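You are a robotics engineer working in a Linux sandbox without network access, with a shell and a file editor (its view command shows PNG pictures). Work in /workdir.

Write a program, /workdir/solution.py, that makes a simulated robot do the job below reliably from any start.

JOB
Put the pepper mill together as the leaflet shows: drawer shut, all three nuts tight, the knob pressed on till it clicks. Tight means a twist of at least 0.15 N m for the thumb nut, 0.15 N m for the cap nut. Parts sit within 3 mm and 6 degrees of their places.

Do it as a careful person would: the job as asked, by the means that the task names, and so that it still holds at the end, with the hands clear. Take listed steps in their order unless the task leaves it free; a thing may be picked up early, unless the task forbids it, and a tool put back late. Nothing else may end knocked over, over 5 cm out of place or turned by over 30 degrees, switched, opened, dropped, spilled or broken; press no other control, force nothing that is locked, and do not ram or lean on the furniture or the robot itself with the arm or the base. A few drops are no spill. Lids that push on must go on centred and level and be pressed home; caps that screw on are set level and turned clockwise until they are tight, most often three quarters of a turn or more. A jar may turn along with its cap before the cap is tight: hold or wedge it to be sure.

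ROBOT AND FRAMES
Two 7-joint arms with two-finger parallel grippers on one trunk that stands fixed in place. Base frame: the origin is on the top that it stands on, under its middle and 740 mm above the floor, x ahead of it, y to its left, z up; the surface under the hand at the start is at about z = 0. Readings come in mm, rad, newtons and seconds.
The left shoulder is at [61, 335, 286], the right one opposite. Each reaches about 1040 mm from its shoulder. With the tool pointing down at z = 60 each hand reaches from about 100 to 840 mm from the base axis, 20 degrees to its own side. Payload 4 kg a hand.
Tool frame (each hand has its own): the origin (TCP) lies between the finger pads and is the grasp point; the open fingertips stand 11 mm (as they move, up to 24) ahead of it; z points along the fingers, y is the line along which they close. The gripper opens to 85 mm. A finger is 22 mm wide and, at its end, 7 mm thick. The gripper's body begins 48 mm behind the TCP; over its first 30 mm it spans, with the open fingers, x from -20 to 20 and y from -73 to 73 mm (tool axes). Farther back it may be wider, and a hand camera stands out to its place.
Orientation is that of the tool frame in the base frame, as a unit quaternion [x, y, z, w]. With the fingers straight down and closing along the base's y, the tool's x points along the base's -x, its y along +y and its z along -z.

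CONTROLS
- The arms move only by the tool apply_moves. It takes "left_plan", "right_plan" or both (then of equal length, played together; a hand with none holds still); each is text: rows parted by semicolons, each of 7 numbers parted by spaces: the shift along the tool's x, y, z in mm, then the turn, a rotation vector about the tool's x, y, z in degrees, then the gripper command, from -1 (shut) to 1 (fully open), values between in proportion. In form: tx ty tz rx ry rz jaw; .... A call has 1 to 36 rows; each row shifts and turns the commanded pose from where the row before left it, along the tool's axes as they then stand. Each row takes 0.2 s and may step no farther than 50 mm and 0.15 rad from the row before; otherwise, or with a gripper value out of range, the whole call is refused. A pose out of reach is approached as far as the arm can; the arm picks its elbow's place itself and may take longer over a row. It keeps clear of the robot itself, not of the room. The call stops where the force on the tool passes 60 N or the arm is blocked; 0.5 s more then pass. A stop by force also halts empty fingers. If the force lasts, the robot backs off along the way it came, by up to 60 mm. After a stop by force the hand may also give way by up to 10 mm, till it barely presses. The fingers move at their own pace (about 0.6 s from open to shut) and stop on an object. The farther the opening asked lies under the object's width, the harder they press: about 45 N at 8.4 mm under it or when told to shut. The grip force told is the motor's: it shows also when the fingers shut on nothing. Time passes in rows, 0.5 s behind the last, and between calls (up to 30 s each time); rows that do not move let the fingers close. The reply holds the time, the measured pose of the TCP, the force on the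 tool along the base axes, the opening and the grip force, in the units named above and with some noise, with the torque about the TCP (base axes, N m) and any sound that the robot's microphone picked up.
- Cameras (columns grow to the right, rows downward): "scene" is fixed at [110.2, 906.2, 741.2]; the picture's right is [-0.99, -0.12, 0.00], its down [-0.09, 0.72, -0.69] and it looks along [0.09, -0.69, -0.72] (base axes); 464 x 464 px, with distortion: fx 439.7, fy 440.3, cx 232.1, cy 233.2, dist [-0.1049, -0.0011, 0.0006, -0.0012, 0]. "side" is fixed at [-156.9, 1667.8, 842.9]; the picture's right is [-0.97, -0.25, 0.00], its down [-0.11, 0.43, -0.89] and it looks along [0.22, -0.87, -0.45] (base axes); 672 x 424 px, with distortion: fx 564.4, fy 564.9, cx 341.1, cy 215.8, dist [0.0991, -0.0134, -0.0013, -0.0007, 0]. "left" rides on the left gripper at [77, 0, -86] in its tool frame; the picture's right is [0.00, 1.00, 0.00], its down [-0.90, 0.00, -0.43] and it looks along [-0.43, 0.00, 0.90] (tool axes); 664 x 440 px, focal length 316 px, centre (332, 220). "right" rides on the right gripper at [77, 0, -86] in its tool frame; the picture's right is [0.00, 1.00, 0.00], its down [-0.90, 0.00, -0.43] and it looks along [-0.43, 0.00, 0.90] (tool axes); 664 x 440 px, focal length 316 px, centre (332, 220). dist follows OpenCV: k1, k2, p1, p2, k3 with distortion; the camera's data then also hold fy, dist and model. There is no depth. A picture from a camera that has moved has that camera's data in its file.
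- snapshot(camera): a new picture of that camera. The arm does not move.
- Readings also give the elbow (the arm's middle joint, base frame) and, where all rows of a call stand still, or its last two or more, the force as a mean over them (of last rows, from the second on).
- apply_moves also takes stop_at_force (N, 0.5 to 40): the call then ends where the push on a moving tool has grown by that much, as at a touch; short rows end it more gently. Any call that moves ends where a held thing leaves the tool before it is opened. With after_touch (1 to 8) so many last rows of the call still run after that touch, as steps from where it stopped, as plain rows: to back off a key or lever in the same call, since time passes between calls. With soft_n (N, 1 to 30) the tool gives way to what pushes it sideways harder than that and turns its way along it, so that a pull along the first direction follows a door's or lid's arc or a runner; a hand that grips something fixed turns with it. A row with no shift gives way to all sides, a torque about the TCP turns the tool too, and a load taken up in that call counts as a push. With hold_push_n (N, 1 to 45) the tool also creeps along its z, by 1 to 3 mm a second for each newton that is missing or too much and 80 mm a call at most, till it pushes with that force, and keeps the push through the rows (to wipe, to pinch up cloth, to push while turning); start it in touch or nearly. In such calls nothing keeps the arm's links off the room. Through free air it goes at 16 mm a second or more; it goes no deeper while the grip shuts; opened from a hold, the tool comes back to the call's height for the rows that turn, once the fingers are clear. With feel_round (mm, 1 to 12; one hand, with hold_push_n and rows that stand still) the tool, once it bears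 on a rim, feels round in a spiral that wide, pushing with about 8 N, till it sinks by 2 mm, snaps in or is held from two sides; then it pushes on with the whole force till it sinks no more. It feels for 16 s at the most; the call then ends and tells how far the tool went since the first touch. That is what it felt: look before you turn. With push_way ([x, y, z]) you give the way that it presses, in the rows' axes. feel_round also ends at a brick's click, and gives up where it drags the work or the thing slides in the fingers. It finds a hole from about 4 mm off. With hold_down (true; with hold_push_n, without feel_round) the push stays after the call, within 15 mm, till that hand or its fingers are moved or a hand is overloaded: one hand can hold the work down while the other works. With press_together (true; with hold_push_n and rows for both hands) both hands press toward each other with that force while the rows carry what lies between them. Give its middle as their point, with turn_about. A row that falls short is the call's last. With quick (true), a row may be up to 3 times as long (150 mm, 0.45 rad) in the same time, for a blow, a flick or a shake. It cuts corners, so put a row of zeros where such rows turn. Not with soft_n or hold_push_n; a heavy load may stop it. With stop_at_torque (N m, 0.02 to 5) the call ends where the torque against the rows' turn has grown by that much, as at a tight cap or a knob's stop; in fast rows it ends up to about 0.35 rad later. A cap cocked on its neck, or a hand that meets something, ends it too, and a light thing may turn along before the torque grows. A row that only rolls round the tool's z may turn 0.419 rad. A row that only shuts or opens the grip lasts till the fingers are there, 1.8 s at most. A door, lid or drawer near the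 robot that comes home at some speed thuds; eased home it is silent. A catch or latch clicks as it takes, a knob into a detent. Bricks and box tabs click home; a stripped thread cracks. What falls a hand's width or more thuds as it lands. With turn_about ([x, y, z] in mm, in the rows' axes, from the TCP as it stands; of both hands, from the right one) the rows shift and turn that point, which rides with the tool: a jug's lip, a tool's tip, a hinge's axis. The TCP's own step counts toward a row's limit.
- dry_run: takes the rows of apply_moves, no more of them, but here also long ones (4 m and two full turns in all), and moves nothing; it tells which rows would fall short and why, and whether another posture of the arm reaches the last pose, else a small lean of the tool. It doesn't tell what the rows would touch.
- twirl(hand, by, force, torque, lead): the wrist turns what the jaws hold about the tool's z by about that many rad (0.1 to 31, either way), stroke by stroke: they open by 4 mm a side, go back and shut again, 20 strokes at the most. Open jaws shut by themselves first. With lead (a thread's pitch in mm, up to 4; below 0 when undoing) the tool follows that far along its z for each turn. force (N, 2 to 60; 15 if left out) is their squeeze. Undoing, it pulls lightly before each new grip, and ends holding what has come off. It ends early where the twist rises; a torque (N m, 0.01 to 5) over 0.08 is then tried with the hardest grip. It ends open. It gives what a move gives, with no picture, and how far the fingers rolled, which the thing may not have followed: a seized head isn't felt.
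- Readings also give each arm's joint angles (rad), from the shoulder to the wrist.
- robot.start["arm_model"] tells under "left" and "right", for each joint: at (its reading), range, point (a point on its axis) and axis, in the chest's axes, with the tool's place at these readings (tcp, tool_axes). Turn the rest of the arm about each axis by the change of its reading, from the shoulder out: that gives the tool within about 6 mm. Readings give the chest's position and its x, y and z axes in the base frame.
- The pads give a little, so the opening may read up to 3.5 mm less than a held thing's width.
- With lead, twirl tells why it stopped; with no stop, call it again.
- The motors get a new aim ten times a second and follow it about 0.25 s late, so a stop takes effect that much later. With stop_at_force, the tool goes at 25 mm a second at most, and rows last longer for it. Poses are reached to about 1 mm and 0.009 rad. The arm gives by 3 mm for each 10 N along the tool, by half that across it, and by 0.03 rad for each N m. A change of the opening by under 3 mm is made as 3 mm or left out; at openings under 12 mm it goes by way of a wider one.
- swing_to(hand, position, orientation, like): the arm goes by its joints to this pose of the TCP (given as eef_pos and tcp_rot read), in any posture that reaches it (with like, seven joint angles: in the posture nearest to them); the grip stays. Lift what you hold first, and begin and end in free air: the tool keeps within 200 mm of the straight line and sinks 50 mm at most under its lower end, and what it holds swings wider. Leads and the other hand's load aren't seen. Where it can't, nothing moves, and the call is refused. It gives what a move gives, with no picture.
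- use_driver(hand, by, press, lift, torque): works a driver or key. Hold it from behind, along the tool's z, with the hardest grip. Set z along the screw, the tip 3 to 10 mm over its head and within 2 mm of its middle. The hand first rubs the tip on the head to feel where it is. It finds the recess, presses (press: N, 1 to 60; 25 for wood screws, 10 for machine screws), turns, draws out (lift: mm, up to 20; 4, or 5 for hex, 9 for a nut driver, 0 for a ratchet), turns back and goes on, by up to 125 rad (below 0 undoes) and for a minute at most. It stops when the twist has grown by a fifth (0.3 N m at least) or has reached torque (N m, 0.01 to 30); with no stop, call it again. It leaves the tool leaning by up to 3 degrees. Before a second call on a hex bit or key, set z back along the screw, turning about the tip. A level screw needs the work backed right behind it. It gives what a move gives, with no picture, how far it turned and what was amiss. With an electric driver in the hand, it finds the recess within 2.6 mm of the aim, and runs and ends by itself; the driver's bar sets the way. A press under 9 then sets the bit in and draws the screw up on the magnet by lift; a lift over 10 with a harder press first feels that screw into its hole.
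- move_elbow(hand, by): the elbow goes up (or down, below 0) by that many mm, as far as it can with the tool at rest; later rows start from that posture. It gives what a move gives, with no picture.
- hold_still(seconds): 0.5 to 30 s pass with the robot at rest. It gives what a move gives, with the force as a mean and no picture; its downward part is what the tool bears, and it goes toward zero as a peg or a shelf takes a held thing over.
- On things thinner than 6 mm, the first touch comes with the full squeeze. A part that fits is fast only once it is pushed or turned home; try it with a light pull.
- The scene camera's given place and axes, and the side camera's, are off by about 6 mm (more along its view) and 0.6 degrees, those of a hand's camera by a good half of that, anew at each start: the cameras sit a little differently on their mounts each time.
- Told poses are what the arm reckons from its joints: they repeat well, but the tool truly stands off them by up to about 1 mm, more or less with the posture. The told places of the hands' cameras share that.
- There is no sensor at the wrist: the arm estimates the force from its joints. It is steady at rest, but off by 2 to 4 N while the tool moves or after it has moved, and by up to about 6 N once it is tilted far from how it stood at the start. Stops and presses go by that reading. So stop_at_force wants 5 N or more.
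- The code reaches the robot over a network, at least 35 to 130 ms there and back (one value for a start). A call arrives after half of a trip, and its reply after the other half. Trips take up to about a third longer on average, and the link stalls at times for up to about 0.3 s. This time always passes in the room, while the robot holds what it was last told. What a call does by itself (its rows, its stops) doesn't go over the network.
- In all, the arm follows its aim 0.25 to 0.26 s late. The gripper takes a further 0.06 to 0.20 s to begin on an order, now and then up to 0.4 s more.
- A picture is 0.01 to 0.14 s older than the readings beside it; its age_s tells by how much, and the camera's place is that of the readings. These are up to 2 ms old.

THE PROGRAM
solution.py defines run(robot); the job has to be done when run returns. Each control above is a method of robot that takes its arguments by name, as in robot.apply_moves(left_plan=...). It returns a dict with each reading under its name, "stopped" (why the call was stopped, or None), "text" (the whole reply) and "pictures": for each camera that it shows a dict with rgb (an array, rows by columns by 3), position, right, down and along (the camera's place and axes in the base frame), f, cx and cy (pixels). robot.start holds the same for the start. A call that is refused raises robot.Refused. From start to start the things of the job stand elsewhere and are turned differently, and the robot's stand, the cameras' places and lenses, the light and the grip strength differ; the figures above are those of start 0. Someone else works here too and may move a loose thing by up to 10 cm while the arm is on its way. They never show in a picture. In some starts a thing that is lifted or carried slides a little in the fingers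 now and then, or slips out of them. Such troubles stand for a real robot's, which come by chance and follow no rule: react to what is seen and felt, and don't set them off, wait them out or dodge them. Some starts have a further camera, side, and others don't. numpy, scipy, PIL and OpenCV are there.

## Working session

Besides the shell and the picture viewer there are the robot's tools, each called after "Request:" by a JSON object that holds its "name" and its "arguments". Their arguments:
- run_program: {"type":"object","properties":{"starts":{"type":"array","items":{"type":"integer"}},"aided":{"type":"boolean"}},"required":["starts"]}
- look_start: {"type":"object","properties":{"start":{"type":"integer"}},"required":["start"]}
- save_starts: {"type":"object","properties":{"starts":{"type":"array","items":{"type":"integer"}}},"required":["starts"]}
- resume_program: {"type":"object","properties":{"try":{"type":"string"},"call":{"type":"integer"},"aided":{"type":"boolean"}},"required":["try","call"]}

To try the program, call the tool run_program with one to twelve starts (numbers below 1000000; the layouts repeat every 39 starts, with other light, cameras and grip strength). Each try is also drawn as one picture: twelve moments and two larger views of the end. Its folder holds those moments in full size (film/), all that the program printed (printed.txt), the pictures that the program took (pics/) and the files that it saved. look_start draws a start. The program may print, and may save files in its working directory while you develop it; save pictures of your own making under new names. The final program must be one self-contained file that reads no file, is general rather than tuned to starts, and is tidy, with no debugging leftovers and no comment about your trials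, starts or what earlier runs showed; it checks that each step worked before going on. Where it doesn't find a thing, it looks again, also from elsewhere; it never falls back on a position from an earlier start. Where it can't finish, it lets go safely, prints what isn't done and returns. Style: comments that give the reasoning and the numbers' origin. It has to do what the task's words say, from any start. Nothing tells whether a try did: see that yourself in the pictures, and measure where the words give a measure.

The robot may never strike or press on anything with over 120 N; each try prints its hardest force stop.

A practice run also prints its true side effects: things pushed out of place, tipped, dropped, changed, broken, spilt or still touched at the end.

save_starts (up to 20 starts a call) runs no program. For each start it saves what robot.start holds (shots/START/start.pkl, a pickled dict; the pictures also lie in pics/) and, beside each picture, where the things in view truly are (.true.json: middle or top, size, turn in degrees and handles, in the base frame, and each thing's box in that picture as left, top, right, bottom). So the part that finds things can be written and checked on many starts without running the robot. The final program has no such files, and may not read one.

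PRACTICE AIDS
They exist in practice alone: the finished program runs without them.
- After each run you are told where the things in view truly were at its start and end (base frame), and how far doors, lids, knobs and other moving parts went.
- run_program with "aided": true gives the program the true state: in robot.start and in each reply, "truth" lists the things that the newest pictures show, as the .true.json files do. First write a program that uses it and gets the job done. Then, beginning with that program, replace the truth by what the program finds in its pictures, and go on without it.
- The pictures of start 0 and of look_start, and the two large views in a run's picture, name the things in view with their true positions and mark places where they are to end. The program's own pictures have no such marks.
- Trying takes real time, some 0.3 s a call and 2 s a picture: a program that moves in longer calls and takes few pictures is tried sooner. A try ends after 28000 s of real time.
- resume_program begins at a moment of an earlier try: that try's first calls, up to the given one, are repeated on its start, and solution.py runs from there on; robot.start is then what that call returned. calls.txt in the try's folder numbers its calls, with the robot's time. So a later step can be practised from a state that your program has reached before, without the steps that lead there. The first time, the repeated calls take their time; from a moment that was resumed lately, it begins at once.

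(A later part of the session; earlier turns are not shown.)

```bash
cd /workdir && cat src/*.py > solution.py && cp solution.py /tmp/final_a.py && python3 -c "import ast;ast.parse(open('solution.py').read())" && python3 -m pyflakes solution.py 2>&1 | head -5; grep -nE "open\(|pickle|truth|workdir|print\(" solution.py; grep -niE "(#|\"\"\").*(trial|earlier run|start [0-9]|starts|practice|debug)" solution.py; wc -l solution.py; cat src/30_arm.py
```

```text
python3.13: No module named pyflakes
2281:            print(f"{step.__name__}: {trouble}")
2303:        print(f"Stopping, as {why}. Not done:",
2311:            print(trouble)
1812:    """The tool's pose round a nut. Strokes go half a turn clockwise, so the wrist starts wound the other way."""
2311 solution.py


# ----------------------------------------------------------------------------
# The arms' kinematics, and the room that they must keep clear of
# ----------------------------------------------------------------------------

def gripper_balls(opening):
    """Rows of x, y, z, radius in the tool frame that cover fingers, links, body and camera."""
    tip, half = tip_ahead(opening), opening / 2
    finger = np.array([(x, half + y, tip, 0) for x in (-11, 0, 11) for y in (0, 7.5)]
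                      + [(x, half + 6, tip - z, 6.5) for x in (-5, 5) for z in (12, 24)]
                      + [(0, half + 9, tip - 38, 15), (0, half + 12, tip - 56, 21), (0, 42 + 0.27 * half, -64, 22)]
                      + list(np.linspace((0, half + 24, tip - 46, 8), (0, 56 + 0.27 * half, -64, 8), 4)[:3]))
    body = [(0, 0, -96, 47), (0, 0, -130, 46), (0, 0, -165, 47), (45, 20, -160, 32), (45, -20, -160, 32),
            (83, 0, -97, 28)]
    return np.r_[finger, finger * (1, -1, 1, 1), body]


class Arm:
    """Forward and inverse kinematics, for many poses at once."""

    def __init__(self, model, chest):
        self.axes, self.points = unit(model["axis"]), np.array(model["point"]) + chest
        self.tool = pose(np.array(model["tcp"]) + chest,
                         Rotation.from_matrix(np.transpose(model["tool_axes"])).as_matrix())
        # From here on the model is that of all joints at zero, the arm pointing straight up.
        self.points, self.axes, self.tool = (c[0] for c in self.chain(-np.array([model["at"]])))
        self.signs = np.sign(self.axes.sum(1))
        self.shoulder = np.r_[self.points[0, :2], self.points[1, 2]]
        self.upper, self.fore = self.points[3, 2] - self.points[1, 2], self.points[5, 2] - self.points[3, 2]
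        self.hand = self.tool[2, 3] - self.points[5, 2]
        # Room to spare at each joint's ends, for the small corrections that follow a planned pose.
        self.limits = np.array(model["range"]) + np.outer([0.2, 0.2, 0.2, 0.03, 0.2, 0.04, 0.1], [1, -1])
        self.limits[3, 0] = 0.3

    def chain(self, Q):
        """Each joint's point and axis, and the tool's pose, for rows of joint angles."""
        R, t = np.tile(np.eye(3), (len(Q), 1, 1)), np.zeros((len(Q), 3))
        points, axes = [], []
        for axis, point, q in zip(self.axes, self.points, Q.T[..., None, None]):
            points.append(R @ point + t)
            axes.append(R @ axis)
            K = np.cross(np.eye(3), axis)
            R = R @ (np.eye(3) + np.sin(q) * K + (1 - np.cos(q)) * (K @ K))
            t = points[-1] - R @ point
        moved = np.tile(np.eye(4), (len(Q), 1, 1))
        moved[:, :3, :3], moved[:, :3, 3] = R, t
        return np.stack(points, 1), np.stack(axes, 1), moved @ self.tool

    def solve(self, tools, spare=0.0):
        """Joint angles with the elbow straight up (joint 3 at zero), and which of them are usable."""
        tools = np.reshape(tools, (-1, 4, 4))
        place, R = tools[:, :3, 3], tools[:, :3, :3]
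        wrist = place - self.hand * R[:, :, 2] - self.shoulder
        a, b = self.upper, self.fore
        d = np.clip(norm(wrist), a - b + 10, a + b - 1)
        Q = np.zeros((len(tools), 7))
        Q[:, 0] = np.arctan2(wrist[:, 1], wrist[:, 0])
        Q[:, 1] = np.arctan2(norm(wrist[:, :2]), wrist[:, 2]) - np.arccos((a * a + d * d - b * b) / (2 * a * d))
        Q[:, 3] = np.arccos((d * d - a * a - b * b) / (2 * a * b))
        forearm = Rotation.from_euler("ZY", np.c_[Q[:, 0], Q[:, 1] + Q[:, 3]])
        rest = forearm.inv().as_matrix() @ R @ self.tool[:3, :3].T
        # The wrist bends forward, unless the forearm would have to roll more than 2.5 rad for that.
        Q[:, 4] = np.arctan2(rest[:, 1, 2], rest[:, 0, 2])
        Q[:, 4] -= np.pi * np.trunc(Q[:, 4] / 2.5)
        Q[:, 5] = np.arctan2(rest[:, 0, 2] * np.cos(Q[:, 4]) + rest[:, 1, 2] * np.sin(Q[:, 4]), rest[:, 2, 2])
        rest = Rotation.from_euler("ZY", Q[:, 4:6]).inv().as_matrix() @ rest
        Q[:, 6] = np.arctan2(rest[:, 1, 0], rest[:, 0, 0])
        Q *= self.signs
        for _ in range(3):  # Newton steps take up the links' small sideways offsets
            points, axes, now = self.chain(Q)
            twist = Rotation.from_matrix(R @ now[:, :3, :3].transpose(0, 2, 1)).as_rotvec()
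            error = np.c_[place - now[:, :3, 3], 300 * twist]
            J = np.concatenate([np.cross(axes, now[:, None, :3, 3] - points), 300 * axes], 2)
            J[:, 2] = 0
            step = J @ np.linalg.solve(J.transpose(0, 2, 1) @ J + 20 * np.eye(6), error[..., None])
            Q += np.clip(step[..., 0], -0.2, 0.2)
        return Q, (norm(error) < 2) & ((Q - spare > self.limits[:, 0]) & (Q + spare < self.limits[:, 1])).all(1)

    def balls(self, Q, carried):
        """Centres and radii of balls that cover the arm's links, then those that ride on its tool."""
        points, _, tools = self.chain(Q)
        links = [(1, 3, np.linspace(0.15, 1, 7), [50] * 6 + [62]), (3, 5, np.linspace(0.2, 1, 5), [45] * 4 + [55]),
                 (5, 6, np.array([0.35, 0.65]), [42] * 2)]
        centres = [points[:, None, i] + t[:, None] * (points[:, None, j] - points[:, None, i]) for i, j, t, _ in links]
        centres.append(carried[:, :3] @ tools[:, :3, :3].transpose(0, 2, 1) + tools[:, None, :3, 3])
        return np.concatenate(centres, 1), np.concatenate([link[3] for link in links] + [carried[:, 3]])


LINK_BALLS, UPPER_BALLS = 14, 9  # how many of Arm.balls cover the links, and those next to its own column


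def from_box(points, low, high):
    over = np.maximum(low - points, points - high)
    return norm(np.maximum(over, 0)) + np.minimum(over.max(-1), 0)


def from_rod(points, a, b, radius):
    a, run = np.array(a, float), np.subtract(b, a)
    return norm(points - a - np.clip((points - a) @ run / (run @ run), 0, 1)[..., None] * run) - radius


def from_balls(points, centres, radii):
    """Distance from an arm's balls, in one posture or in several."""
    apart = cdist(points.reshape(-1, 3), centres.reshape(-1, 3)) - np.tile(radii, len(centres))
    return apart.min(1).reshape(points.shape[:-1])


def from_mast(points):
    """Distance from the robot's mast: its foot, the plate on that, the leaning pole and the head."""
    return np.min([np.maximum(norm(points[..., :2]) - 53, points[..., 2] - 85),
                   from_box(points, np.array([-120, -38, 70]), np.array([82, 38, 116])),
                   from_rod(points, (-3, 0, 110), (-175, 0, 680), 28),
                   from_rod(points, (-175, 0, 700), (-150, 0, 860), 85)], 0)


# The leaflet leans on a stand. Its frame: the middle of its lower edge, x toward the wall behind it.
LEAFLET_HALF, LEAFLET_TOP, LEAFLET_DEEP = 210.0, np.array([152.0, 264.0]), 193.0


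def from_leaflet(points, leaflet):
    """Distance from the leaflet with its stand, and from the wall that it stands before."""
    x, y, z = np.moveaxis(carry(inv(leaflet), points), -1, 0)
    run = unit(LEAFLET_TOP)
    wedge = np.max([run[0] * z - run[1] * x, np.abs(y) - LEAFLET_HALF, z - LEAFLET_TOP[1], -x], 0)
    return np.minimum(wedge, LEAFLET_DEEP + 25 - x)


def from_part(points, part):
    p = carry(inv(part.pose), points)
    shape = part.shape
    if part.name == "case":
        p[..., 0] = np.abs(p[..., 0])
        return np.min([from_box(p, shape.low, np.array([62, 62, 10])),
                       from_box(p, np.array([-59, -59, 0]), np.array([59, 59, 70])),
                       from_rod(p, (POST_X, 0, 70), (POST_X, 0, POST_TOP - 3), 3)], 0)
    if part.name == "shaft":
        return np.minimum(from_rod(p, (0, 0, 10), (0, 0, 86), 5), norm(p - (0, 0, 8)) - 15)
    if part.symmetry == 0:
        return from_box(np.stack([norm(p[..., :2]), p[..., 2]], -1), shape.low[1:], shape.high[1:])
    return from_box(p, shape.low, shape.high)
```

Request:
{"name": "run_program", "arguments": {"starts": [157,159,175,177,179,181,183,185,188,190,192,194]}}

```text
start 157: the program ran to its end; ended at 941 s after 496 calls; force stops 0; side effects: mill nut0 on the floor; picture: runs/021_start157/film.png
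truly, at the start (base frame, mm): mill case middle [93.0, -130.0, 61.0], turned 81.0 degrees; mill drawer middle [276.0, 316.0, 20.0], turned -79.0 degrees; ring burr middle [248.0, 35.0, 11.0], turned 69.0 degrees; burr shaft middle [282.0, 144.0, 46.0], turned -112.0 degrees; hopper middle [231.0, -198.0, 15.0], turned 173.0 degrees; bridge bar middle [438.0, 344.0, 5.0], turned -7.0 degrees; spacer sleeve middle [309.0, 215.0, 9.0], turned 76.0 degrees; crank middle [138.0, 17.0, 12.0], turned -123.0 degrees; thumb nut middle [416.0, 432.0, 7.0], turned 78.0 degrees; thumb nut middle [137.0, 128.0, 7.0], turned -12.0 degrees; cap nut middle [366.0, -107.0, 10.0], turned 163.0 degrees; wooden knob middle [228.0, -68.0, 15.0], turned -73.0 degrees; leaflet middle [547.0, 21.0, 133.0], turned -91.0 degrees
truly, at the end (base frame, mm): mill case middle [329.0, -92.0, 61.0], turned 170.0 degrees; mill drawer middle [333.0, -71.0, 30.0], turned 171.0 degrees; ring burr middle [329.0, -92.0, 69.0], turned -15.0 degrees; burr shaft middle [329.0, -93.0, 102.0], turned -166.0 degrees; hopper middle [330.0, -93.0, 85.0], turned -122.0 degrees; bridge bar middle [329.0, -93.0, 105.0], turned -10.0 degrees; spacer sleeve middle [309.0, 215.0, 9.0], turned 76.0 degrees; crank middle [138.0, 17.0, 12.0], turned -123.0 degrees; thumb nut middle [675.0, 562.0, -729.0], turned 166.0 degrees; thumb nut middle [284.0, -85.0, 118.0], turned 164.0 degrees; cap nut middle [300.0, -224.0, 10.0], turned 138.0 degrees; wooden knob middle [228.0, -68.0, 15.0], turned -73.0 degrees
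stack: the ring burr has slid in the fingers
thumb_nuts: the thumb nut 2 has slipped out of the left hand
Stopping, as not found: thumb nut 2. Not done: thumb nut 1, thumb nut 2, spacer, crank, cap nut, knob

start 159: the program ran to its end; ended at 1669 s after 645 calls; force stops 0; side effects: none; picture: runs/021_start159/film.png
truly, at the start (base frame, mm): mill case middle [295.0, -141.0, 61.0], turned 74.0 degrees; mill drawer middle [185.0, 103.0, 20.0], turned -162.0 degrees; ring burr middle [177.0, -99.0, 11.0], turned 25.0 degrees; burr shaft middle [257.0, -289.0, 46.0], turned -1.0 degrees; hopper middle [269.0, -406.0, 15.0], turned 72.0 degrees; bridge bar middle [469.0, 160.0, 5.0], turned -8.0 degrees; spacer sleeve middle [187.0, -158.0, 9.0], turned -35.0 degrees; crank middle [159.0, -483.0, 12.0], turned -43.0 degrees; thumb nut middle [474.0, 81.0, 7.0], turned -144.0 degrees; thumb nut middle [79.0, 101.0, 7.0], turned 110.0 degrees; cap nut middle [131.0, -198.0, 10.0], turned -104.0 degrees; wooden knob middle [280.0, -534.0, 15.0], turned 149.0 degrees; leaflet middle [516.0, -212.0, 133.0], turned -88.0 degrees
truly, at the end (base frame, mm): mill case middle [302.0, -91.0, 61.0], turned 163.0 degrees; mill drawer middle [308.0, -71.0, 30.0], turned 163.0 degrees; ring burr middle [303.0, -91.0, 69.0], turned 51.0 degrees; burr shaft middle [302.0, -91.0, 102.0], turned 65.0 degrees; hopper middle [303.0, -91.0, 85.0], turned 144.0 degrees; bridge bar middle [303.0, -92.0, 105.0], turned -17.0 degrees; spacer sleeve middle [302.0, -91.0, 119.0], turned -50.0 degrees; crank middle [269.0, -82.0, 139.0], turned 164.0 degrees; thumb nut middle [258.0, -78.0, 117.0], turned -158.0 degrees; thumb nut middle [346.0, -105.0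, 117.0], turned -87.0 degrees; cap nut middle [301.0, -91.0, 148.0], turned -110.0 degrees; wooden knob middle [235.0, -72.0, 151.0], turned -78.0 degrees; leaflet middle [516.0, -212.0, 133.0], turned -88.0 degrees
fit_knob: the knob has slid in the fingers

start 175: the program ran to its end; ended at 1822 s after 670 calls; force stops 0; side effects: none; picture: runs/021_start175/film.png
truly, at the start (base frame, mm): mill case middle [267.0, 134.0, 61.0], turned 38.0 degrees; mill drawer middle [463.0, 348.0, 20.0], turned 39.0 degrees; ring burr middle [300.0, 328.0, 11.0], turned -52.0 degrees; burr shaft middle [111.0, 174.0, 46.0], turned -77.0 degrees; hopper middle [158.0, 4.0, 15.0], turned 28.0 degrees; bridge bar middle [556.0, 450.0, 5.0], turned 86.0 degrees; spacer sleeve middle [391.0, 507.0, 9.0], turned 166.0 degrees; crank middle [-61.0, 157.0, 12.0], turned -151.0 degrees; thumb nut middle [340.0, 400.0, 7.0], turned 156.0 degrees; thumb nut middle [319.0, 623.0, 7.0], turned -143.0 degrees; cap nut middle [200.0, 249.0, 10.0], turned 14.0 degrees; wooden knob middle [13.0, 110.0, 15.0], turned 135.0 degrees; leaflet middle [471.0, 36.0, 133.0], turned -136.0 degrees
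truly, at the end (base frame, mm): mill case middle [392.0, 214.0, 61.0], turned -55.0 degrees; mill drawer middle [375.0, 201.0, 30.0], turned -55.0 degrees; ring burr middle [392.0, 214.0, 69.0], turned -37.0 degrees; burr shaft middle [392.0, 213.0, 102.0], turned 115.0 degrees; hopper middle [393.0, 213.0, 85.0], turned -57.0 degrees; bridge bar middle [392.0, 214.0, 105.0], turned -55.0 degrees; spacer sleeve middle [392.0, 213.0, 119.0], turned 64.0 degrees; crank middle [412.0, 185.0, 139.0], turned -55.0 degrees; thumb nut middle [419.0, 176.0, 117.0], turned 173.0 degrees; thumb nut middle [366.0, 251.0, 117.0], turned -8.0 degrees; cap nut middle [392.0, 212.0, 148.0], turned 80.0 degrees; wooden knob middle [432.0, 157.0, 152.0], turned 5.0 degrees
stack: the ring burr or a neighbour of it has been moved

start 177: the program ran to its end; ended at 1516 s after 575 calls; force stops 0; side effects: none; picture: runs/021_start177/film.png
truly, at the start (base frame, mm): mill case middle [324.0, -129.0, 61.0], turned -87.0 degrees; mill drawer middle [196.0, 37.0, 20.0], turned 117.0 degrees; ring burr middle [380.0, -534.0, 11.0], turned 16.0 degrees; burr shaft middle [400.0, -257.0, 46.0], turned -48.0 degrees; hopper middle [179.0, -434.0, 15.0], turned 129.0 degrees; bridge bar middle [409.0, 88.0, 5.0], turned -99.0 degrees; spacer sleeve middle [339.0, 62.0, 9.0], turned 168.0 degrees; crank middle [349.0, -395.0, 12.0], turned 55.0 degrees; thumb nut middle [156.0, 232.0, 7.0], turned -177.0 degrees; thumb nut middle [293.0, 281.0, 7.0], turned -161.0 degrees; cap nut middle [321.0, -300.0, 10.0], turned -42.0 degrees; wooden knob middle [280.0, -397.0, 15.0], turned 40.0 degrees; leaflet middle [569.0, -144.0, 133.0], turned -90.0 degrees
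truly, at the end (base frame, mm): mill case middle [328.0, -128.0, 61.0], turned -91.0 degrees; mill drawer middle [306.0, -128.0, 30.0], turned -91.0 degrees; ring burr middle [327.0, -129.0, 69.0], turned 120.0 degrees; burr shaft middle [327.0, -129.0, 102.0], turned -101.0 degrees; hopper middle [327.0, -129.0, 85.0], turned 127.0 degrees; bridge bar middle [327.0, -128.0, 105.0], turned -91.0 degrees; spacer sleeve middle [327.0, -129.0, 119.0], turned 95.0 degrees; crank middle [325.0, -163.0, 139.0], turned -92.0 degrees; thumb nut middle [327.0, -174.0, 117.0], turned 100.0 degrees; thumb nut middle [328.0, -82.0, 117.0], turned 114.0 degrees; cap nut middle [326.0, -130.0, 148.0], turned 177.0 degrees; wooden knob middle [324.0, -198.0, 152.0], turned 39.0 degrees
stack: the shaft has slipped out of the right hand

start 179: the program ran to its end; ended at 1734 s after 726 calls; force stops 0; side effects: none; picture: runs/021_start179/film.png
truly, at the start (base frame, mm): mill case middle [294.0, -57.0, 61.0], turned -112.0 degrees; mill drawer middle [114.0, 169.0, 20.0], turned 120.0 degrees; ring burr middle [239.0, -459.0, 11.0], turned -156.0 degrees; burr shaft middle [420.0, 39.0, 46.0], turned 82.0 degrees; hopper middle [324.0, -243.0, 15.0], turned -137.0 degrees; bridge bar middle [332.0, 205.0, 5.0], turned -7.0 degrees; spacer sleeve middle [435.0, 191.0, 9.0], turned -31.0 degrees; crank middle [517.0, -332.0, 12.0], turned 24.0 degrees; thumb nut middle [172.0, -33.0, 7.0], turned -72.0 degrees; thumb nut middle [241.0, 189.0, 7.0], turned -131.0 degrees; cap nut middle [370.0, -483.0, 10.0], turned 23.0 degrees; wooden knob middle [312.0, -344.0, 15.0], turned -142.0 degrees; leaflet middle [625.0, -59.0, 133.0], turned -92.0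 degrees
truly, at the end (base frame, mm): mill case middle [298.0, -64.0, 61.0], turned -145.0 degrees; mill drawer middle [286.0, -46.0, 30.0], turned -145.0 degrees; ring burr middle [298.0, -64.0, 69.0], turned -122.0 degrees; burr shaft middle [298.0, -64.0, 102.0], turned 25.0 degrees; hopper middle [299.0, -63.0, 85.0], turned -117.0 degrees; bridge bar middle [298.0, -63.0, 105.0], turned 35.0 degrees; spacer sleeve middle [297.0, -64.0, 119.0], turned -14.0 degrees; crank middle [269.0, -83.0, 139.0], turned -145.0 degrees; thumb nut middle [336.0, -37.0, 117.0], turned -142.0 degrees; thumb nut middle [260.0, -90.0, 117.0], turned -166.0 degrees; cap nut middle [297.0, -64.0, 148.0], turned -36.0 degrees; wooden knob middle [241.0, -103.0, 151.0], turned -77.0 degrees
stack: the shaft has slipped out of the right hand
thumb_nuts: the thumb nut 2 is not where it was
fit_crank: the crank has slipped out of the right hand

start 181: the program ran to its end; ended at 1531 s after 578 calls; force stops 0; side effects: none; picture: runs/021_start181/film.png
truly, at the start (base frame, mm): mill case middle [222.0, -45.0, 61.0], turned -92.0 degrees; mill drawer middle [500.0, 175.0, 20.0], turned -98.0 degrees; ring burr middle [453.0, -404.0, 11.0], turned -49.0 degrees; burr shaft middle [339.0, -117.0, 46.0], turned -179.0 degrees; hopper middle [326.0, -320.0, 15.0], turned 165.0 degrees; bridge bar middle [315.0, 269.0, 5.0], turned -37.0 degrees; spacer sleeve middle [208.0, 107.0, 9.0], turned 34.0 degrees; crank middle [438.0, -260.0, 12.0], turned -17.0 degrees; thumb nut middle [465.0, -118.0, 7.0], turned -144.0 degrees; thumb nut middle [367.0, -8.0, 7.0], turned -170.0 degrees; cap nut middle [202.0, -178.0, 10.0], turned -101.0 degrees;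 wooden knob middle [298.0, -482.0, 15.0], turned 123.0 degrees; leaflet middle [622.0, -186.0, 133.0], turned -87.0 degrees
truly, at the end (base frame, mm): mill case middle [223.0, -42.0, 61.0], turned -64.0 degrees; mill drawer middle [204.0, -51.0, 30.0], turned -64.0 degrees; ring burr middle [223.0, -41.0, 69.0], turned 50.0 degrees; burr shaft middle [223.0, -42.0, 102.0], turned -165.0 degrees; hopper middle [223.0, -41.0, 85.0], turned -95.0 degrees; bridge bar middle [223.0, -42.0, 105.0], turned -65.0 degrees; spacer sleeve middle [223.0, -42.0, 119.0], turned -3.0 degrees; crank middle [237.0, -73.0, 139.0], turned -65.0 degrees; thumb nut middle [243.0, -83.0, 117.0], turned -109.0 degrees; thumb nut middle [203.0, 0.0, 117.0], turned 33.0 degrees; cap nut middle [223.0, -43.0, 148.0], turned 159.0 degrees; wooden knob middle [252.0, -105.0, 152.0], turned -61.0 degrees
thumb_nuts: the thumb nut 2 or a neighbour of it has been moved

start 183: the program ran to its end; ended at 2790 s after 1205 calls; force stops 0; side effects: none; picture: runs/021_start183/film.png
truly, at the start (base frame, mm): mill case middle [253.0, 108.0, 61.0], turned 135.0 degrees; mill drawer middle [428.0, 290.0, 20.0], turned -135.0 degrees; ring burr middle [-33.0, -106.0, 11.0], turned -20.0 degrees; burr shaft middle [272.0, -25.0, 46.0], turned 137.0 degrees; hopper middle [2.0, 167.0, 15.0], turned 125.0 degrees; bridge bar middle [345.0, 200.0, 5.0], turned -21.0 degrees; spacer sleeve middle [262.0, 260.0, 9.0], turned -89.0 degrees; crank middle [124.0, 178.0, 12.0], turned 53.0 degrees; thumb nut middle [312.0, 293.0, 7.0], turned 5.0 degrees; thumb nut middle [381.0, 382.0, 7.0], turned 12.0 degrees; cap nut middle [225.0, -82.0, 10.0], turned -51.0 degrees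; wooden knob middle [187.0, -122.0, 15.0], turned 84.0 degrees; leaflet middle [514.0, 11.0, 133.0], turned -135.0 degrees
truly, at the end (base frame, mm): mill case middle [322.0, 126.0, 61.0], turned -56.0 degrees; mill drawer middle [305.0, 114.0, 30.0], turned -56.0 degrees; ring burr middle [322.0, 126.0, 69.0], turned -17.0 degrees; burr shaft middle [322.0, 126.0, 102.0], turned -156.0 degrees; hopper middle [322.0, 127.0, 85.0], turned 144.0 degrees; bridge bar middle [322.0, 126.0, 105.0], turned -56.0 degrees; spacer sleeve middle [322.0, 125.0, 119.0], turned -43.0 degrees; crank middle [341.0, 97.0, 139.0], turned -56.0 degrees; thumb nut middle [348.0, 88.0, 117.0], turned 98.0 degrees; thumb nut middle [297.0, 164.0, 117.0], turned -161.0 degrees; cap nut middle [323.0, 125.0, 148.0], turned -127.0 degrees; wooden knob middle [361.0, 68.0, 152.0], turned 118.0 degrees
slide_drawer: the case is not where it was
slide_drawer: the drawer does not sit as it should
slide_drawer: how the drawer lies is not to be made out
slide_drawer: the case is not where it was
slide_drawer: the drawer does not sit as it should
slide_drawer: the drawer does not sit as it should
slide_drawer: the drawer has slid in the fingers
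slide_drawer: the case is not where it was
slide_drawer: the drawer does not sit as it should
slide_drawer: the drawer is not where it was

start 185: the program ran to its end; ended at 1768 s after 651 calls; force stops 0; side effects: none; picture: runs/021_start185/film.png
truly, at the start (base frame, mm): mill case middle [191.0, -91.0, 61.0], turned -80.0 degrees; mill drawer middle [327.0, 228.0, 20.0], turned -141.0 degrees; ring burr middle [362.0, -152.0, 11.0], turned -162.0 degrees; burr shaft middle [111.0, -211.0, 46.0], turned -146.0 degrees; hopper middle [530.0, -223.0, 15.0], turned 158.0 degrees; bridge bar middle [303.0, 401.0, 5.0], turned -12.0 degrees; spacer sleeve middle [336.0, -1.0, 9.0], turned 123.0 degrees; crank middle [458.0, -39.0, 12.0], turned -73.0 degrees; thumb nut middle [178.0, 143.0, 7.0], turned 96.0 degrees; thumb nut middle [373.0, 39.0, 7.0], turned -5.0 degrees; cap nut middle [421.0, -148.0, 10.0], turned 110.0 degrees; wooden knob middle [334.0, -62.0, 15.0], turned 81.0 degrees; leaflet middle [614.0, 86.0, 133.0], turned -90.0 degrees
truly, at the end (base frame, mm): mill case middle [209.0, -30.0, 61.0], turned -51.0 degrees; mill drawer middle [193.0, -44.0, 30.0], turned -51.0 degrees; ring burr middle [209.0, -30.0, 69.0], turned -77.0 degrees; burr shaft middle [209.0, -31.0, 102.0], turned 119.0 degrees; hopper middle [209.0, -30.0, 85.0], turned -103.0 degrees; bridge bar middle [209.0, -31.0, 105.0], turned -51.0 degrees; spacer sleeve middle [209.0, -31.0, 119.0], turned 43.0 degrees; crank middle [231.0, -58.0, 139.0], turned -51.0 degrees; thumb nut middle [238.0, -66.0, 117.0], turned -154.0 degrees; thumb nut middle [180.0, 5.0, 117.0], turned -165.0 degrees; cap nut middle [210.0, -32.0, 148.0],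 turned 13.0 degrees; wooden knob middle [253.0, -85.0, 151.0], turned 59.0 degrees

start 188: the program ran to its end; ended at 1630 s after 641 calls; force stops 0; side effects: none; picture: runs/021_start188/film.png
truly, at the start (base frame, mm): mill case middle [379.0, -143.0, 61.0], turned 3.0 degrees; mill drawer middle [212.0, -14.0, 20.0], turned -120.0 degrees; ring burr middle [180.0, -385.0, 11.0], turned -143.0 degrees; burr shaft middle [427.0, -322.0, 46.0], turned 79.0 degrees; hopper middle [299.0, -279.0, 15.0], turned -179.0 degrees; bridge bar middle [313.0, 172.0, 5.0], turned -96.0 degrees; spacer sleeve middle [452.0, -28.0, 9.0], turned 142.0 degrees; crank middle [353.0, -457.0, 12.0], turned 137.0 degrees; thumb nut middle [453.0, 157.0, 7.0], turned 58.0 degrees; thumb nut middle [149.0, 193.0, 7.0], turned -178.0 degrees; cap nut middle [171.0, -289.0, 10.0], turned -73.0 degrees; wooden knob middle [463.0, -264.0, 15.0], turned -114.0 degrees; leaflet middle [614.0, -174.0, 133.0], turned -92.0 degrees
truly, at the end (base frame, mm): mill case middle [379.0, -143.0, 61.0], turned 2.0 degrees; mill drawer middle [381.0, -164.0, 30.0], turned 2.0 degrees; ring burr middle [380.0, -143.0, 69.0], turned -21.0 degrees; burr shaft middle [380.0, -143.0, 102.0], turned -6.0 degrees; hopper middle [381.0, -142.0, 85.0], turned 167.0 degrees; bridge bar middle [379.0, -143.0, 105.0], turned -178.0 degrees; spacer sleeve middle [380.0, -142.0, 119.0], turned 68.0 degrees; crank middle [414.0, -141.0, 140.0], turned 3.0 degrees; thumb nut middle [333.0, -144.0, 117.0], turned -127.0 degrees; thumb nut middle [425.0, -141.0, 117.0], turned 173.0 degrees; cap nut middle [380.0, -143.0, 148.0], turned 138.0 degrees; wooden knob middle [448.0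, -139.0, 152.0], turned -67.0 degrees
make_room: the fingers did not close on the hopper as they should
thumb_nuts: the fingers did not close on the thumb nut 1 as they should

start 190: the program ran to its end; ended at 1860 s after 761 calls; force stops 0; side effects: none; picture: runs/021_start190/film.png
truly, at the start (base frame, mm): mill case middle [285.0, -187.0, 61.0], turned -129.0 degrees; mill drawer middle [190.0, 11.0, 20.0], turned -141.0 degrees; ring burr middle [149.0, -480.0, 11.0], turned -141.0 degrees; burr shaft middle [276.0, -346.0, 46.0], turned 63.0 degrees; hopper middle [93.0, -153.0, 15.0], turned -37.0 degrees; bridge bar middle [334.0, -25.0, 5.0], turned 38.0 degrees; spacer sleeve middle [187.0, 130.0, 9.0], turned -156.0 degrees; crank middle [390.0, -329.0, 12.0], turned -25.0 degrees; thumb nut middle [256.0, 182.0, 7.0], turned 166.0 degrees; thumb nut middle [495.0, 277.0, 7.0], turned 70.0 degrees; cap nut middle [467.0, -348.0, 10.0], turned 56.0 degrees; wooden knob middle [213.0, -429.0, 15.0], turned -177.0 degrees; leaflet middle [553.0, -74.0, 133.0], turned -92.0 degrees
truly, at the end (base frame, mm): mill case middle [331.0, -122.0, 61.0], turned -131.0 degrees; mill drawer middle [315.0, -108.0, 30.0], turned -131.0 degrees; ring burr middle [330.0, -122.0, 69.0], turned -153.0 degrees; burr shaft middle [330.0, -121.0, 102.0], turned 40.0 degrees; hopper middle [330.0, -122.0, 85.0], turned -34.0 degrees; bridge bar middle [331.0, -121.0, 105.0], turned 48.0 degrees; spacer sleeve middle [330.0, -122.0, 119.0], turned 167.0 degrees; crank middle [308.0, -148.0, 139.0], turned -130.0 degrees; thumb nut middle [361.0, -87.0, 117.0], turned 43.0 degrees; thumb nut middle [301.0, -156.0, 117.0], turned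 13.0 degrees; cap nut middle [330.0, -122.0, 148.0], turned 49.0 degrees; wooden knob middle [285.0, -174.0, 152.0], turned 142.0 degrees
slide_drawer: the drawer or a neighbour of it has been moved
stack: the ring burr has slid in the fingers
fit_crank: the crank has slid in the fingers
fit_crank: the crank has slipped out of the left hand

start 192: the program ran to its end; ended at 1483 s after 552 calls; force stops 0; side effects: none; picture: runs/021_start192/film.png
truly, at the start (base frame, mm): mill case middle [472.0, 203.0, 61.0], turned 12.0 degrees; mill drawer middle [288.0, 272.0, 20.0], turned 164.0 degrees; ring burr middle [344.0, 99.0, 11.0], turned 140.0 degrees; burr shaft middle [44.0, 81.0, 46.0], turned 59.0 degrees; hopper middle [23.0, -134.0, 15.0], turned 126.0 degrees; bridge bar middle [565.0, 338.0, 5.0], turned -124.0 degrees; spacer sleeve middle [486.0, 447.0, 9.0], turned 108.0 degrees; crank middle [190.0, 9.0, 12.0], turned 76.0 degrees; thumb nut middle [551.0, 453.0, 7.0], turned 168.0 degrees; thumb nut middle [489.0, 358.0, 7.0], turned -133.0 degrees; cap nut middle [261.0, 79.0, 10.0], turned 49.0 degrees; wooden knob middle [289.0, 5.0, 15.0], turned 162.0 degrees; leaflet middle [542.0, -40.0, 133.0], turned -136.0 degrees
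truly, at the end (base frame, mm): mill case middle [449.0, 183.0, 61.0], turned -117.0 degrees; mill drawer middle [430.0, 193.0, 30.0], turned -117.0 degrees; ring burr middle [450.0, 184.0, 69.0], turned 115.0 degrees; burr shaft middle [449.0, 183.0, 102.0], turned 144.0 degrees; hopper middle [450.0, 184.0, 85.0], turned -81.0 degrees; bridge bar middle [449.0, 184.0, 105.0], turned -117.0 degrees; spacer sleeve middle [449.0, 183.0, 119.0], turned 138.0 degrees; crank middle [433.0, 152.0, 139.0], turned -116.0 degrees; thumb nut middle [429.0, 143.0, 117.0], turned -163.0 degrees; thumb nut middle [470.0, 224.0, 117.0], turned 161.0 degrees; cap nut middle [448.0, 182.0, 148.0], turned 108.0 degrees; wooden knob middle [418.0, 121.0, 151.0], turned 103.0 degrees

start 194: the program ran to its end; ended at 1850 s after 768 calls; force stops 0; side effects: none; picture: runs/021_start194/film.png
truly, at the start (base frame, mm): mill case middle [352.0, -72.0, 61.0], turned -91.0 degrees; mill drawer middle [285.0, 210.0, 20.0], turned -18.0 degrees; ring burr middle [221.0, 13.0, 11.0], turned -33.0 degrees; burr shaft middle [432.0, -308.0, 46.0], turned -86.0 degrees; hopper middle [328.0, -288.0, 15.0], turned 88.0 degrees; bridge bar middle [480.0, 115.0, 5.0], turned -102.0 degrees; spacer sleeve middle [166.0, 283.0, 9.0], turned -150.0 degrees; crank middle [190.0, -229.0, 12.0], turned 10.0 degrees; thumb nut middle [396.0, 205.0, 7.0], turned 103.0 degrees; thumb nut middle [349.0, 84.0, 7.0], turned 109.0 degrees; cap nut middle [450.0, -106.0, 10.0], turned 164.0 degrees; wooden knob middle [213.0, -417.0, 15.0], turned 148.0 degrees; leaflet middle [625.0, -98.0, 133.0], turned -89.0 degrees
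truly, at the end (base frame, mm): mill case middle [352.0, -72.0, 61.0], turned -91.0 degrees; mill drawer middle [331.0, -72.0, 30.0], turned -91.0 degrees; ring burr middle [352.0, -72.0, 69.0], turned 10.0 degrees; burr shaft middle [352.0, -72.0, 102.0], turned 169.0 degrees; hopper middle [353.0, -72.0, 85.0], turned 162.0 degrees; bridge bar middle [352.0, -72.0, 105.0], turned -91.0 degrees; spacer sleeve middle [352.0, -73.0, 119.0], turned 103.0 degrees; crank middle [352.0, -107.0, 139.0], turned -91.0 degrees; thumb nut middle [352.0, -118.0, 117.0], turned 162.0 degrees; thumb nut middle [353.0, -26.0, 117.0], turned -81.0 degrees; cap nut middle [352.0, -74.0, 148.0], turned -27.0 degrees; wooden knob middle [351.0, -142.0, 151.0], turned 132.0 degrees
stack: the shaft has slipped out of the right hand
stack: the shaft has slipped out of the right hand
stack: the shaft has slipped out of the right hand
stack: the shaft has slipped out of the right hand
```

```bash
cd /workdir && cmp solution.py /tmp/final_a.py && cat src/*.py | cmp - solution.py && echo same && ls runs/021_start183 && cat runs/021_start183/printed.txt && ls runs/021_start183/pics | wc -l && cat runs/021_start157/printed.txt
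```

```text
same
calls.txt
film
film.png
pics
printed.txt
solution.py
slide_drawer: the case is not where it was
slide_drawer: the drawer does not sit as it should
slide_drawer: how the drawer lies is not to be made out
slide_drawer: the case is not where it was
slide_drawer: the drawer does not sit as it should
slide_drawer: the drawer does not sit as it should
slide_drawer: the drawer has slid in the fingers
slide_drawer: the case is not where it was
slide_drawer: the drawer does not sit as it should
slide_drawer: the drawer is not where it was
452
stack: the ring burr has slid in the fingers
thumb_nuts: the thumb nut 2 has slipped out of the left hand
Stopping, as not found: thumb nut 2. Not done: thumb nut 1, thumb nut 2, spacer, crank, cap nut, knob
```

```bash
cd /workdir && cat src/80_steps.py | sed -n 1,260p
```

```text
# ----------------------------------------------------------------------------
# Where the mill is built, and how the two hands share it
# ----------------------------------------------------------------------------

DRAWER_OUT = 106.0  # mm from home at which the drawer's back is just clear of the case's foot
CAGE = 26.0         # an opening that leaves the crank's 20 mm end a little play


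def drawer_at(room, out, up):
    return room.case.pose @ shift(0, -out, up) @ room.parts["drawer"].goal


def turning_grip(hand, part, T):
    """The tool's pose round a nut. Strokes go half a turn clockwise, so the wrist starts wound the other way."""
    yaw = heading(T[:3, 3] - hand.arm.shoulder) + 75
    return tool_down(T[:3, 3] + part.tips * Z, yaw) @ shift(z=-tip_ahead(part.holds[0].width))


def sweep(hand, part):
    """The postures of an arm that rolls its hand all round over a nut's place; None if it can't."""
    Q, usable = hand.arm.solve(turning_grip(hand, part, hand.room.case.pose @ part.goal), spare=0.06)
    Q = np.repeat(Q, 25, 0)
    Q[:, 6] = np.linspace(-3, 3, 25)
    mill = [hand.room.case, *hand.room.fitted()]
    return Q if usable[0] and hand.room.clearance(hand, Q, gripper_balls(34), mill).min() > 5 else None


def turners(room, nut):
    """The hands that can turn a nut, the better first. Turning swings the elbow some 200 mm to either side."""
    ranked = []
    for hand in room.hands:
        Q = sweep(hand, nut)
        if Q is not None:
            points = hand.arm.chain(Q[:1])[0][0]
            wall, reach = from_leaflet(points[3], room.leaflet), norm(points[6, :2] - points[0, :2])
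            if wall > 250:
                ranked.append((max(350 - wall, 0) + abs(reach - 450) / 2, hand.name, hand))
    return [hand for *_, hand in sorted(ranked)]


def turner_of(room, nut):
    hands = turners(room, nut)
    if not hands:
        raise Trouble(f"no hand has room to turn the {nut.name}")
    return hands[room.misses // 2 % len(hands)]


def crank_plan(room, first=0.0):
    """Who turns the cap nut, the crank's heading on the case meanwhile, and the other tool's pose on the crank."""
    cap, crank = room.parts["cap nut"], room.parts["crank"]
    grips = [shift(CRANK_REACH) @ turn(Z, aside) @ tool_down((-4, 0, -2), 180, tilt) @ shift(z=-tip_ahead(CAGE))
             for tilt in (80, 72, 88) for aside in (0, 20, -20)]
    ways = list(itertools.product(first + np.arange(-180, 180, 15), grips))
    tools = np.array([room.case.pose @ crank.goal @ turn(Z, yaw) @ grip for yaw, grip in ways])
    plans = []
    for rank, turner in enumerate(turners(room, cap)):
        holder, balls = room.other(turner), gripper_balls(CAGE + 20)
        rated = [holder.rate(tools @ shift(z=-back), balls, [room.case, *room.fitted()]) for back in (0, NEAR)]
        centres, radii = holder.arm.balls(rated[0][0], gripper_balls(CAGE))
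        apart = (from_balls(centres, *turner.arm.balls(sweep(turner, cap), gripper_balls(34))) - radii).min(1)
        gaps = np.min([apart, rated[0][1], rated[1][1]], 0)
        plans += [(5 * min(gap, 15) - abs(yaw - first) - 30 * (yaw != first) - 40 * rank, turner, yaw, grip)
                  for (yaw, grip), gap in zip(ways, gaps) if gap > 4]
    return best(plans)[1:] if plans else None


def in_the_way(room, T):
    """The loose parts in the drawer's lane before that pose of the case, or too close to be taken once it is there."""
    parts = []
    for part in room.resting([room.case]):
        points = carry(inv(T) @ part.pose, part.shape.sparse)
        if (part.name != "drawer" and from_box(points, *LANE).min() < 12
                or T is not room.case.pose and from_box(points, *FOOT).min() < (45 if part.symmetry else 25)):
            parts.append(part)
    return parts


def workable(room, T):
    """Whether every step can be done with the case in that pose."""
    case, drawer = room.case, room.parts["drawer"]
    grasp = fitting_grasps(drawer)[0]
    if room.from_furniture(carry(T, block((-55, 0, 55), (-196, -130, -62, 0, 62), (10, 60)))).min() < 20:
        return False
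    with room.supposing({case: T, **dict.fromkeys(in_the_way(room, T))}):
        tools = [drawer_at(room, out, up) @ grasp.tool for out, up in ((DRAWER_OUT, 0), (0, 0), (-DRAWER_OUT, 132))]
        return (any(np.isfinite(reach_in(hand, drawer, tools, grasp.width, [case])).all() for hand in room.hands)
                and all(turners(room, room.parts[f"thumb nut {k}"]) for k in (1, 2)) and crank_plan(room) is not None)


def berths(room):
    """Poses of the case in which the mill can be built, from the least work to get it there to the most."""
    here = room.case.pose
    places = np.r_[[here[:3, 3]], block(np.arange(150, 520, 30), np.arange(-240, 241, 30), [0])]
    stretch = np.max([np.abs(norm(places[:, :2] - hand.arm.shoulder[:2]) - 480) for hand in room.hands], 0)
    free = room.from_furniture(places)
    usable = (stretch < 195) & (free > 85) & (from_table_edge(room, places) > 50)
    cramped = np.maximum(stretch - 150, 0) / 12 + np.maximum(120 - free, 0) / 20
    options = [(cramped[0] + 4 * len(in_the_way(room, here)), here)] if stretch[0] < 205 else []
    for k, yaw in itertools.product(np.flatnonzero(usable), range(-180, 180, 30)):
        T = standing(*places[k, :2], yaw_of(here) + yaw)
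        work = 8 + cramped[k] + norm(places[k] - here[:3, 3]) / 100 + abs(yaw) / 90 + 4 * len(in_the_way(room, T))
        options.append((work + room.whim(1)[0] / 4, T))
    return (T for _, T in sorted(options, key=lambda option: option[0]) if workable(room, T))


def case_carrier(room, T):
    """A hand and a grip that can take the case where it stands and set it down in that pose."""
    with room.supposing(dict.fromkeys(in_the_way(room, T))):
        for hand, grasp, _ in ranked_grasps(room, room.case):
            if np.isfinite(reach_in(hand, room.case, [T @ grasp.tool], grasp.width)[0]):
                return hand, grasp
    return None


def make_room(room):
    """Brings the case to where both hands can work on it, if it isn't there, and clears the drawer's lane."""
    for _ in range(10):
        if room.berth is None or np.abs(room.berth - room.case.pose)[:3].sum() < 20 \
                and abs(yaw_of(inv(room.berth) @ room.case.pose)) < 10:
            room.berth = next((T for T in berths(room) if T is room.case.pose or case_carrier(room, T)), None)
        if room.berth is None:
            break
        parts = in_the_way(room, room.berth)
        if parts:
            restage(room, parts[room.chance.integers(len(parts))])
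        elif room.berth is room.case.pose:
            return
        else:
            T, room.berth = room.berth, None
            carrier = case_carrier(room, T)
            if carrier:
                take(room, carrier[0], room.case, carrier[1])
                put_down(room, carrier[0], T)
    raise Trouble("no place where the drawer can go into the case")


# ----------------------------------------------------------------------------
# The leaflet's steps. Each can be run again after a miss and goes on from where things stand.
# ----------------------------------------------------------------------------

TIGHT = 0.15          # N m, as the job asks
TWIST = TIGHT + 0.18  # with a margin for the wrist's reading, which is off by up to 0.15 while the arm moves

# Where to try next when a part catches on an edge: rings 0.7 mm apart, which is about the parts' play.
PECKS = [radius * np.array([np.cos(angle), np.sin(angle), 0])
         for radius, count in ((0.7, 5), (1.4, 8), (2.1, 8)) for angle in np.arange(count) * 2 * np.pi / count]


def sight_work(room, hand, place=None):
    """One picture shows both the case and the load, so that the camera's own error drops out between them."""
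    view = hand.look(place)
    sits = sight_load(hand, view)
    sight_case(room, view)
    if not sits:
        raise Trouble(f"the {hand.load.name} has slid in the fingers")


def slide_drawer(room):
    drawer = room.parts["drawer"]
    if drawer.seat is None:
        make_room(room)
        hand = fetch(room, drawer, lambda held: [drawer_at(room, DRAWER_OUT, 0)])

        def at(out, up):
            return drawer_at(room, out, up) @ inv(hand.held)

        hand.go(at(-DRAWER_OUT, 132))  # from before the case its camera sees too little of it
        sight_work(room, hand)
        hand.go(at(DRAWER_OUT, 75))
        if not sight_load(hand, hand.look(at(DRAWER_OUT, 8))):
            raise Trouble("the drawer has slid in the fingers")
        # The case's foot stands out by 3 mm, so a back end that still hangs low comes down on it from above.
        hand.line(at(DRAWER_OUT - 4.5, 8))
        free = hand.reading("ft_force")
        # The opening is 7 mm higher than the drawer's body, but its front only just passes under the top.
        hand.line(at(DRAWER_OUT - 4.5, 3), 2)
        unstopped = hand.line(at(80, 3), 3, stop_at_force=7)
        # The case gives way at 4 to 5 N, too little for a stop; the reading's own error is mostly under 3.
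        if not unstopped or (free - hand.reading("ft_force")) @ room.case.pose[:3, 1] > 3.3 + 0.3 * room.misses:
            hand.line(at(DRAWER_OUT, 3), 10)
            room.case.unsure = True
            raise Trouble("the drawer has caught")
        hand.line(at(14, 0.3), 6)
        hand.line(at(-1, 0), 2)
        let_go(hand)
        room.set_seat(drawer, drawer.goal)
        hand.way_out, room.berth = hand.aim[:3, 3] + 60 * Z, None
    shut_drawer(room)


def shut_drawer(room):
    """Looks whether the drawer is home, and if it isn't, pushes it there by its knob."""
    drawer, mill = room.parts["drawer"], [room.case, *room.fitted()]
    grasp = fitting_grasps(drawer)[0]
    hand = min(room.hands, key=lambda h: reach_in(h, drawer, [drawer.pose @ grasp.tool], grasp.width, mill)[0])
    drawer.done = False
    for _ in range(3):
        hand.go(drawer.pose @ grasp.tool @ shift(z=-60))
        hand.fingers(60)
        view = hand.look()
        sight_case(room, view, [shift(y=pushed) for pushed in range(10, 111, 10)])
        seat = check_fitted(room, hand, view, drawer, (0.3, 8, 0, 0, 0, 0),
                            [shift(y=-out) @ drawer.goal for out in range(0, 60, 3)])
        room.set_seat(drawer, seat)
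        if drawer.goal[1, 3] - seat[1, 3] < 1.2:
            drawer.done = True
            return
        hand.fingers(grasp.width + SPARE)
        hand.line(drawer.pose @ grasp.tool @ shift(z=-55))
        hand.reach(drawer.pose @ grasp.tool, "the drawer's knob")
        hand.fingers(0)
        hand.line(drawer_at(room, -1.5, 0) @ grasp.tool, 2)
        hand.fingers(grasp.width + SPARE)
        room.set_seat(drawer, drawer.goal)
        hand.way_out = hand.aim[:3, 3] + 60 * Z
    raise Trouble("the drawer does not shut")


def lower(hand, goal, within, tries):
    """Lowers the load toward a pose by touch, trying beside where it catches; how high over it that ends."""
    part, centre, aside, lowest, pecks = hand.load, np.zeros(3), np.zeros(3), np.inf, None
    for count in range(tries):
        # The crank's square has 7 degrees of play, so its tries are also turned a little.
        twist = 4 * ((count + 1) % 3 - 1) if part.name == "crank" else 0
        tool = pose(aside) @ goal @ turn(Z, twist) @ inv(hand.held)
        hand.line(shift(z=hand.aim[2, 3] - tool[2, 3] + (4 if count else -3)) @ tool)
        hand.line(shift(z=-3) @ tool, 1.2, stop_at_force=6)
        if within < hand.tool[2, 3] - tool[2, 3] < part.ledges[-1] - goal[2, 3] - 5:  # past all edges it only rubs
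            hand.line(shift(z=-4) @ tool, 1.2, stop_at_force=12)
        height = hand.tool[2, 3] - tool[2, 3]
        if height < within:
            break
        if height < lowest - 0.5:  # on a chamfer or on the next edge: go on round here, first the same way
            onward = 0.3 * unit(aside - centre)
            lowest, centre, pecks = height, aside, itertools.cycle(sorted(PECKS, key=lambda peck: norm(peck - onward)))
        aside = centre + next(pecks)
    return height


def bring(room, part, seat, within=2.5):
    """Fetches a part and lowers it on the mill. seat() is its pose on the case, by the latest picture."""
    def goals(held):  # a round part is so turned that the fingers close across the line of the posts
        spins = [0] if part.symmetry == 360 else np.array([0, 180]) - (0 if part.symmetry else yaw_of(inv(held)))
        return [room.case.pose @ seat() @ turn(Z, spin) for spin in spins]

    hand = fetch(room, part, goals)
    k = reach_in(hand, part, goals(hand.held) @ inv(hand.held), hand.gripped, [room.case, *room.fitted()]).argmin()

    def at(height):
        T = goals(hand.held)[k]
        return shift(z=height - T[2, 3]) @ T @ inv(hand.held)

    top = max(carry(p.pose, p.shape.hull)[:, 2].max() for p in [room.case, *room.fitted()])
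    hand.go(at(top + 20))
    sight_work(room, hand)
    for tries in (8, 24):
        sight_work(room, hand, at(part.ledges[0] + 8))
        height = lower(hand, goals(hand.held)[k], within, tries)
```

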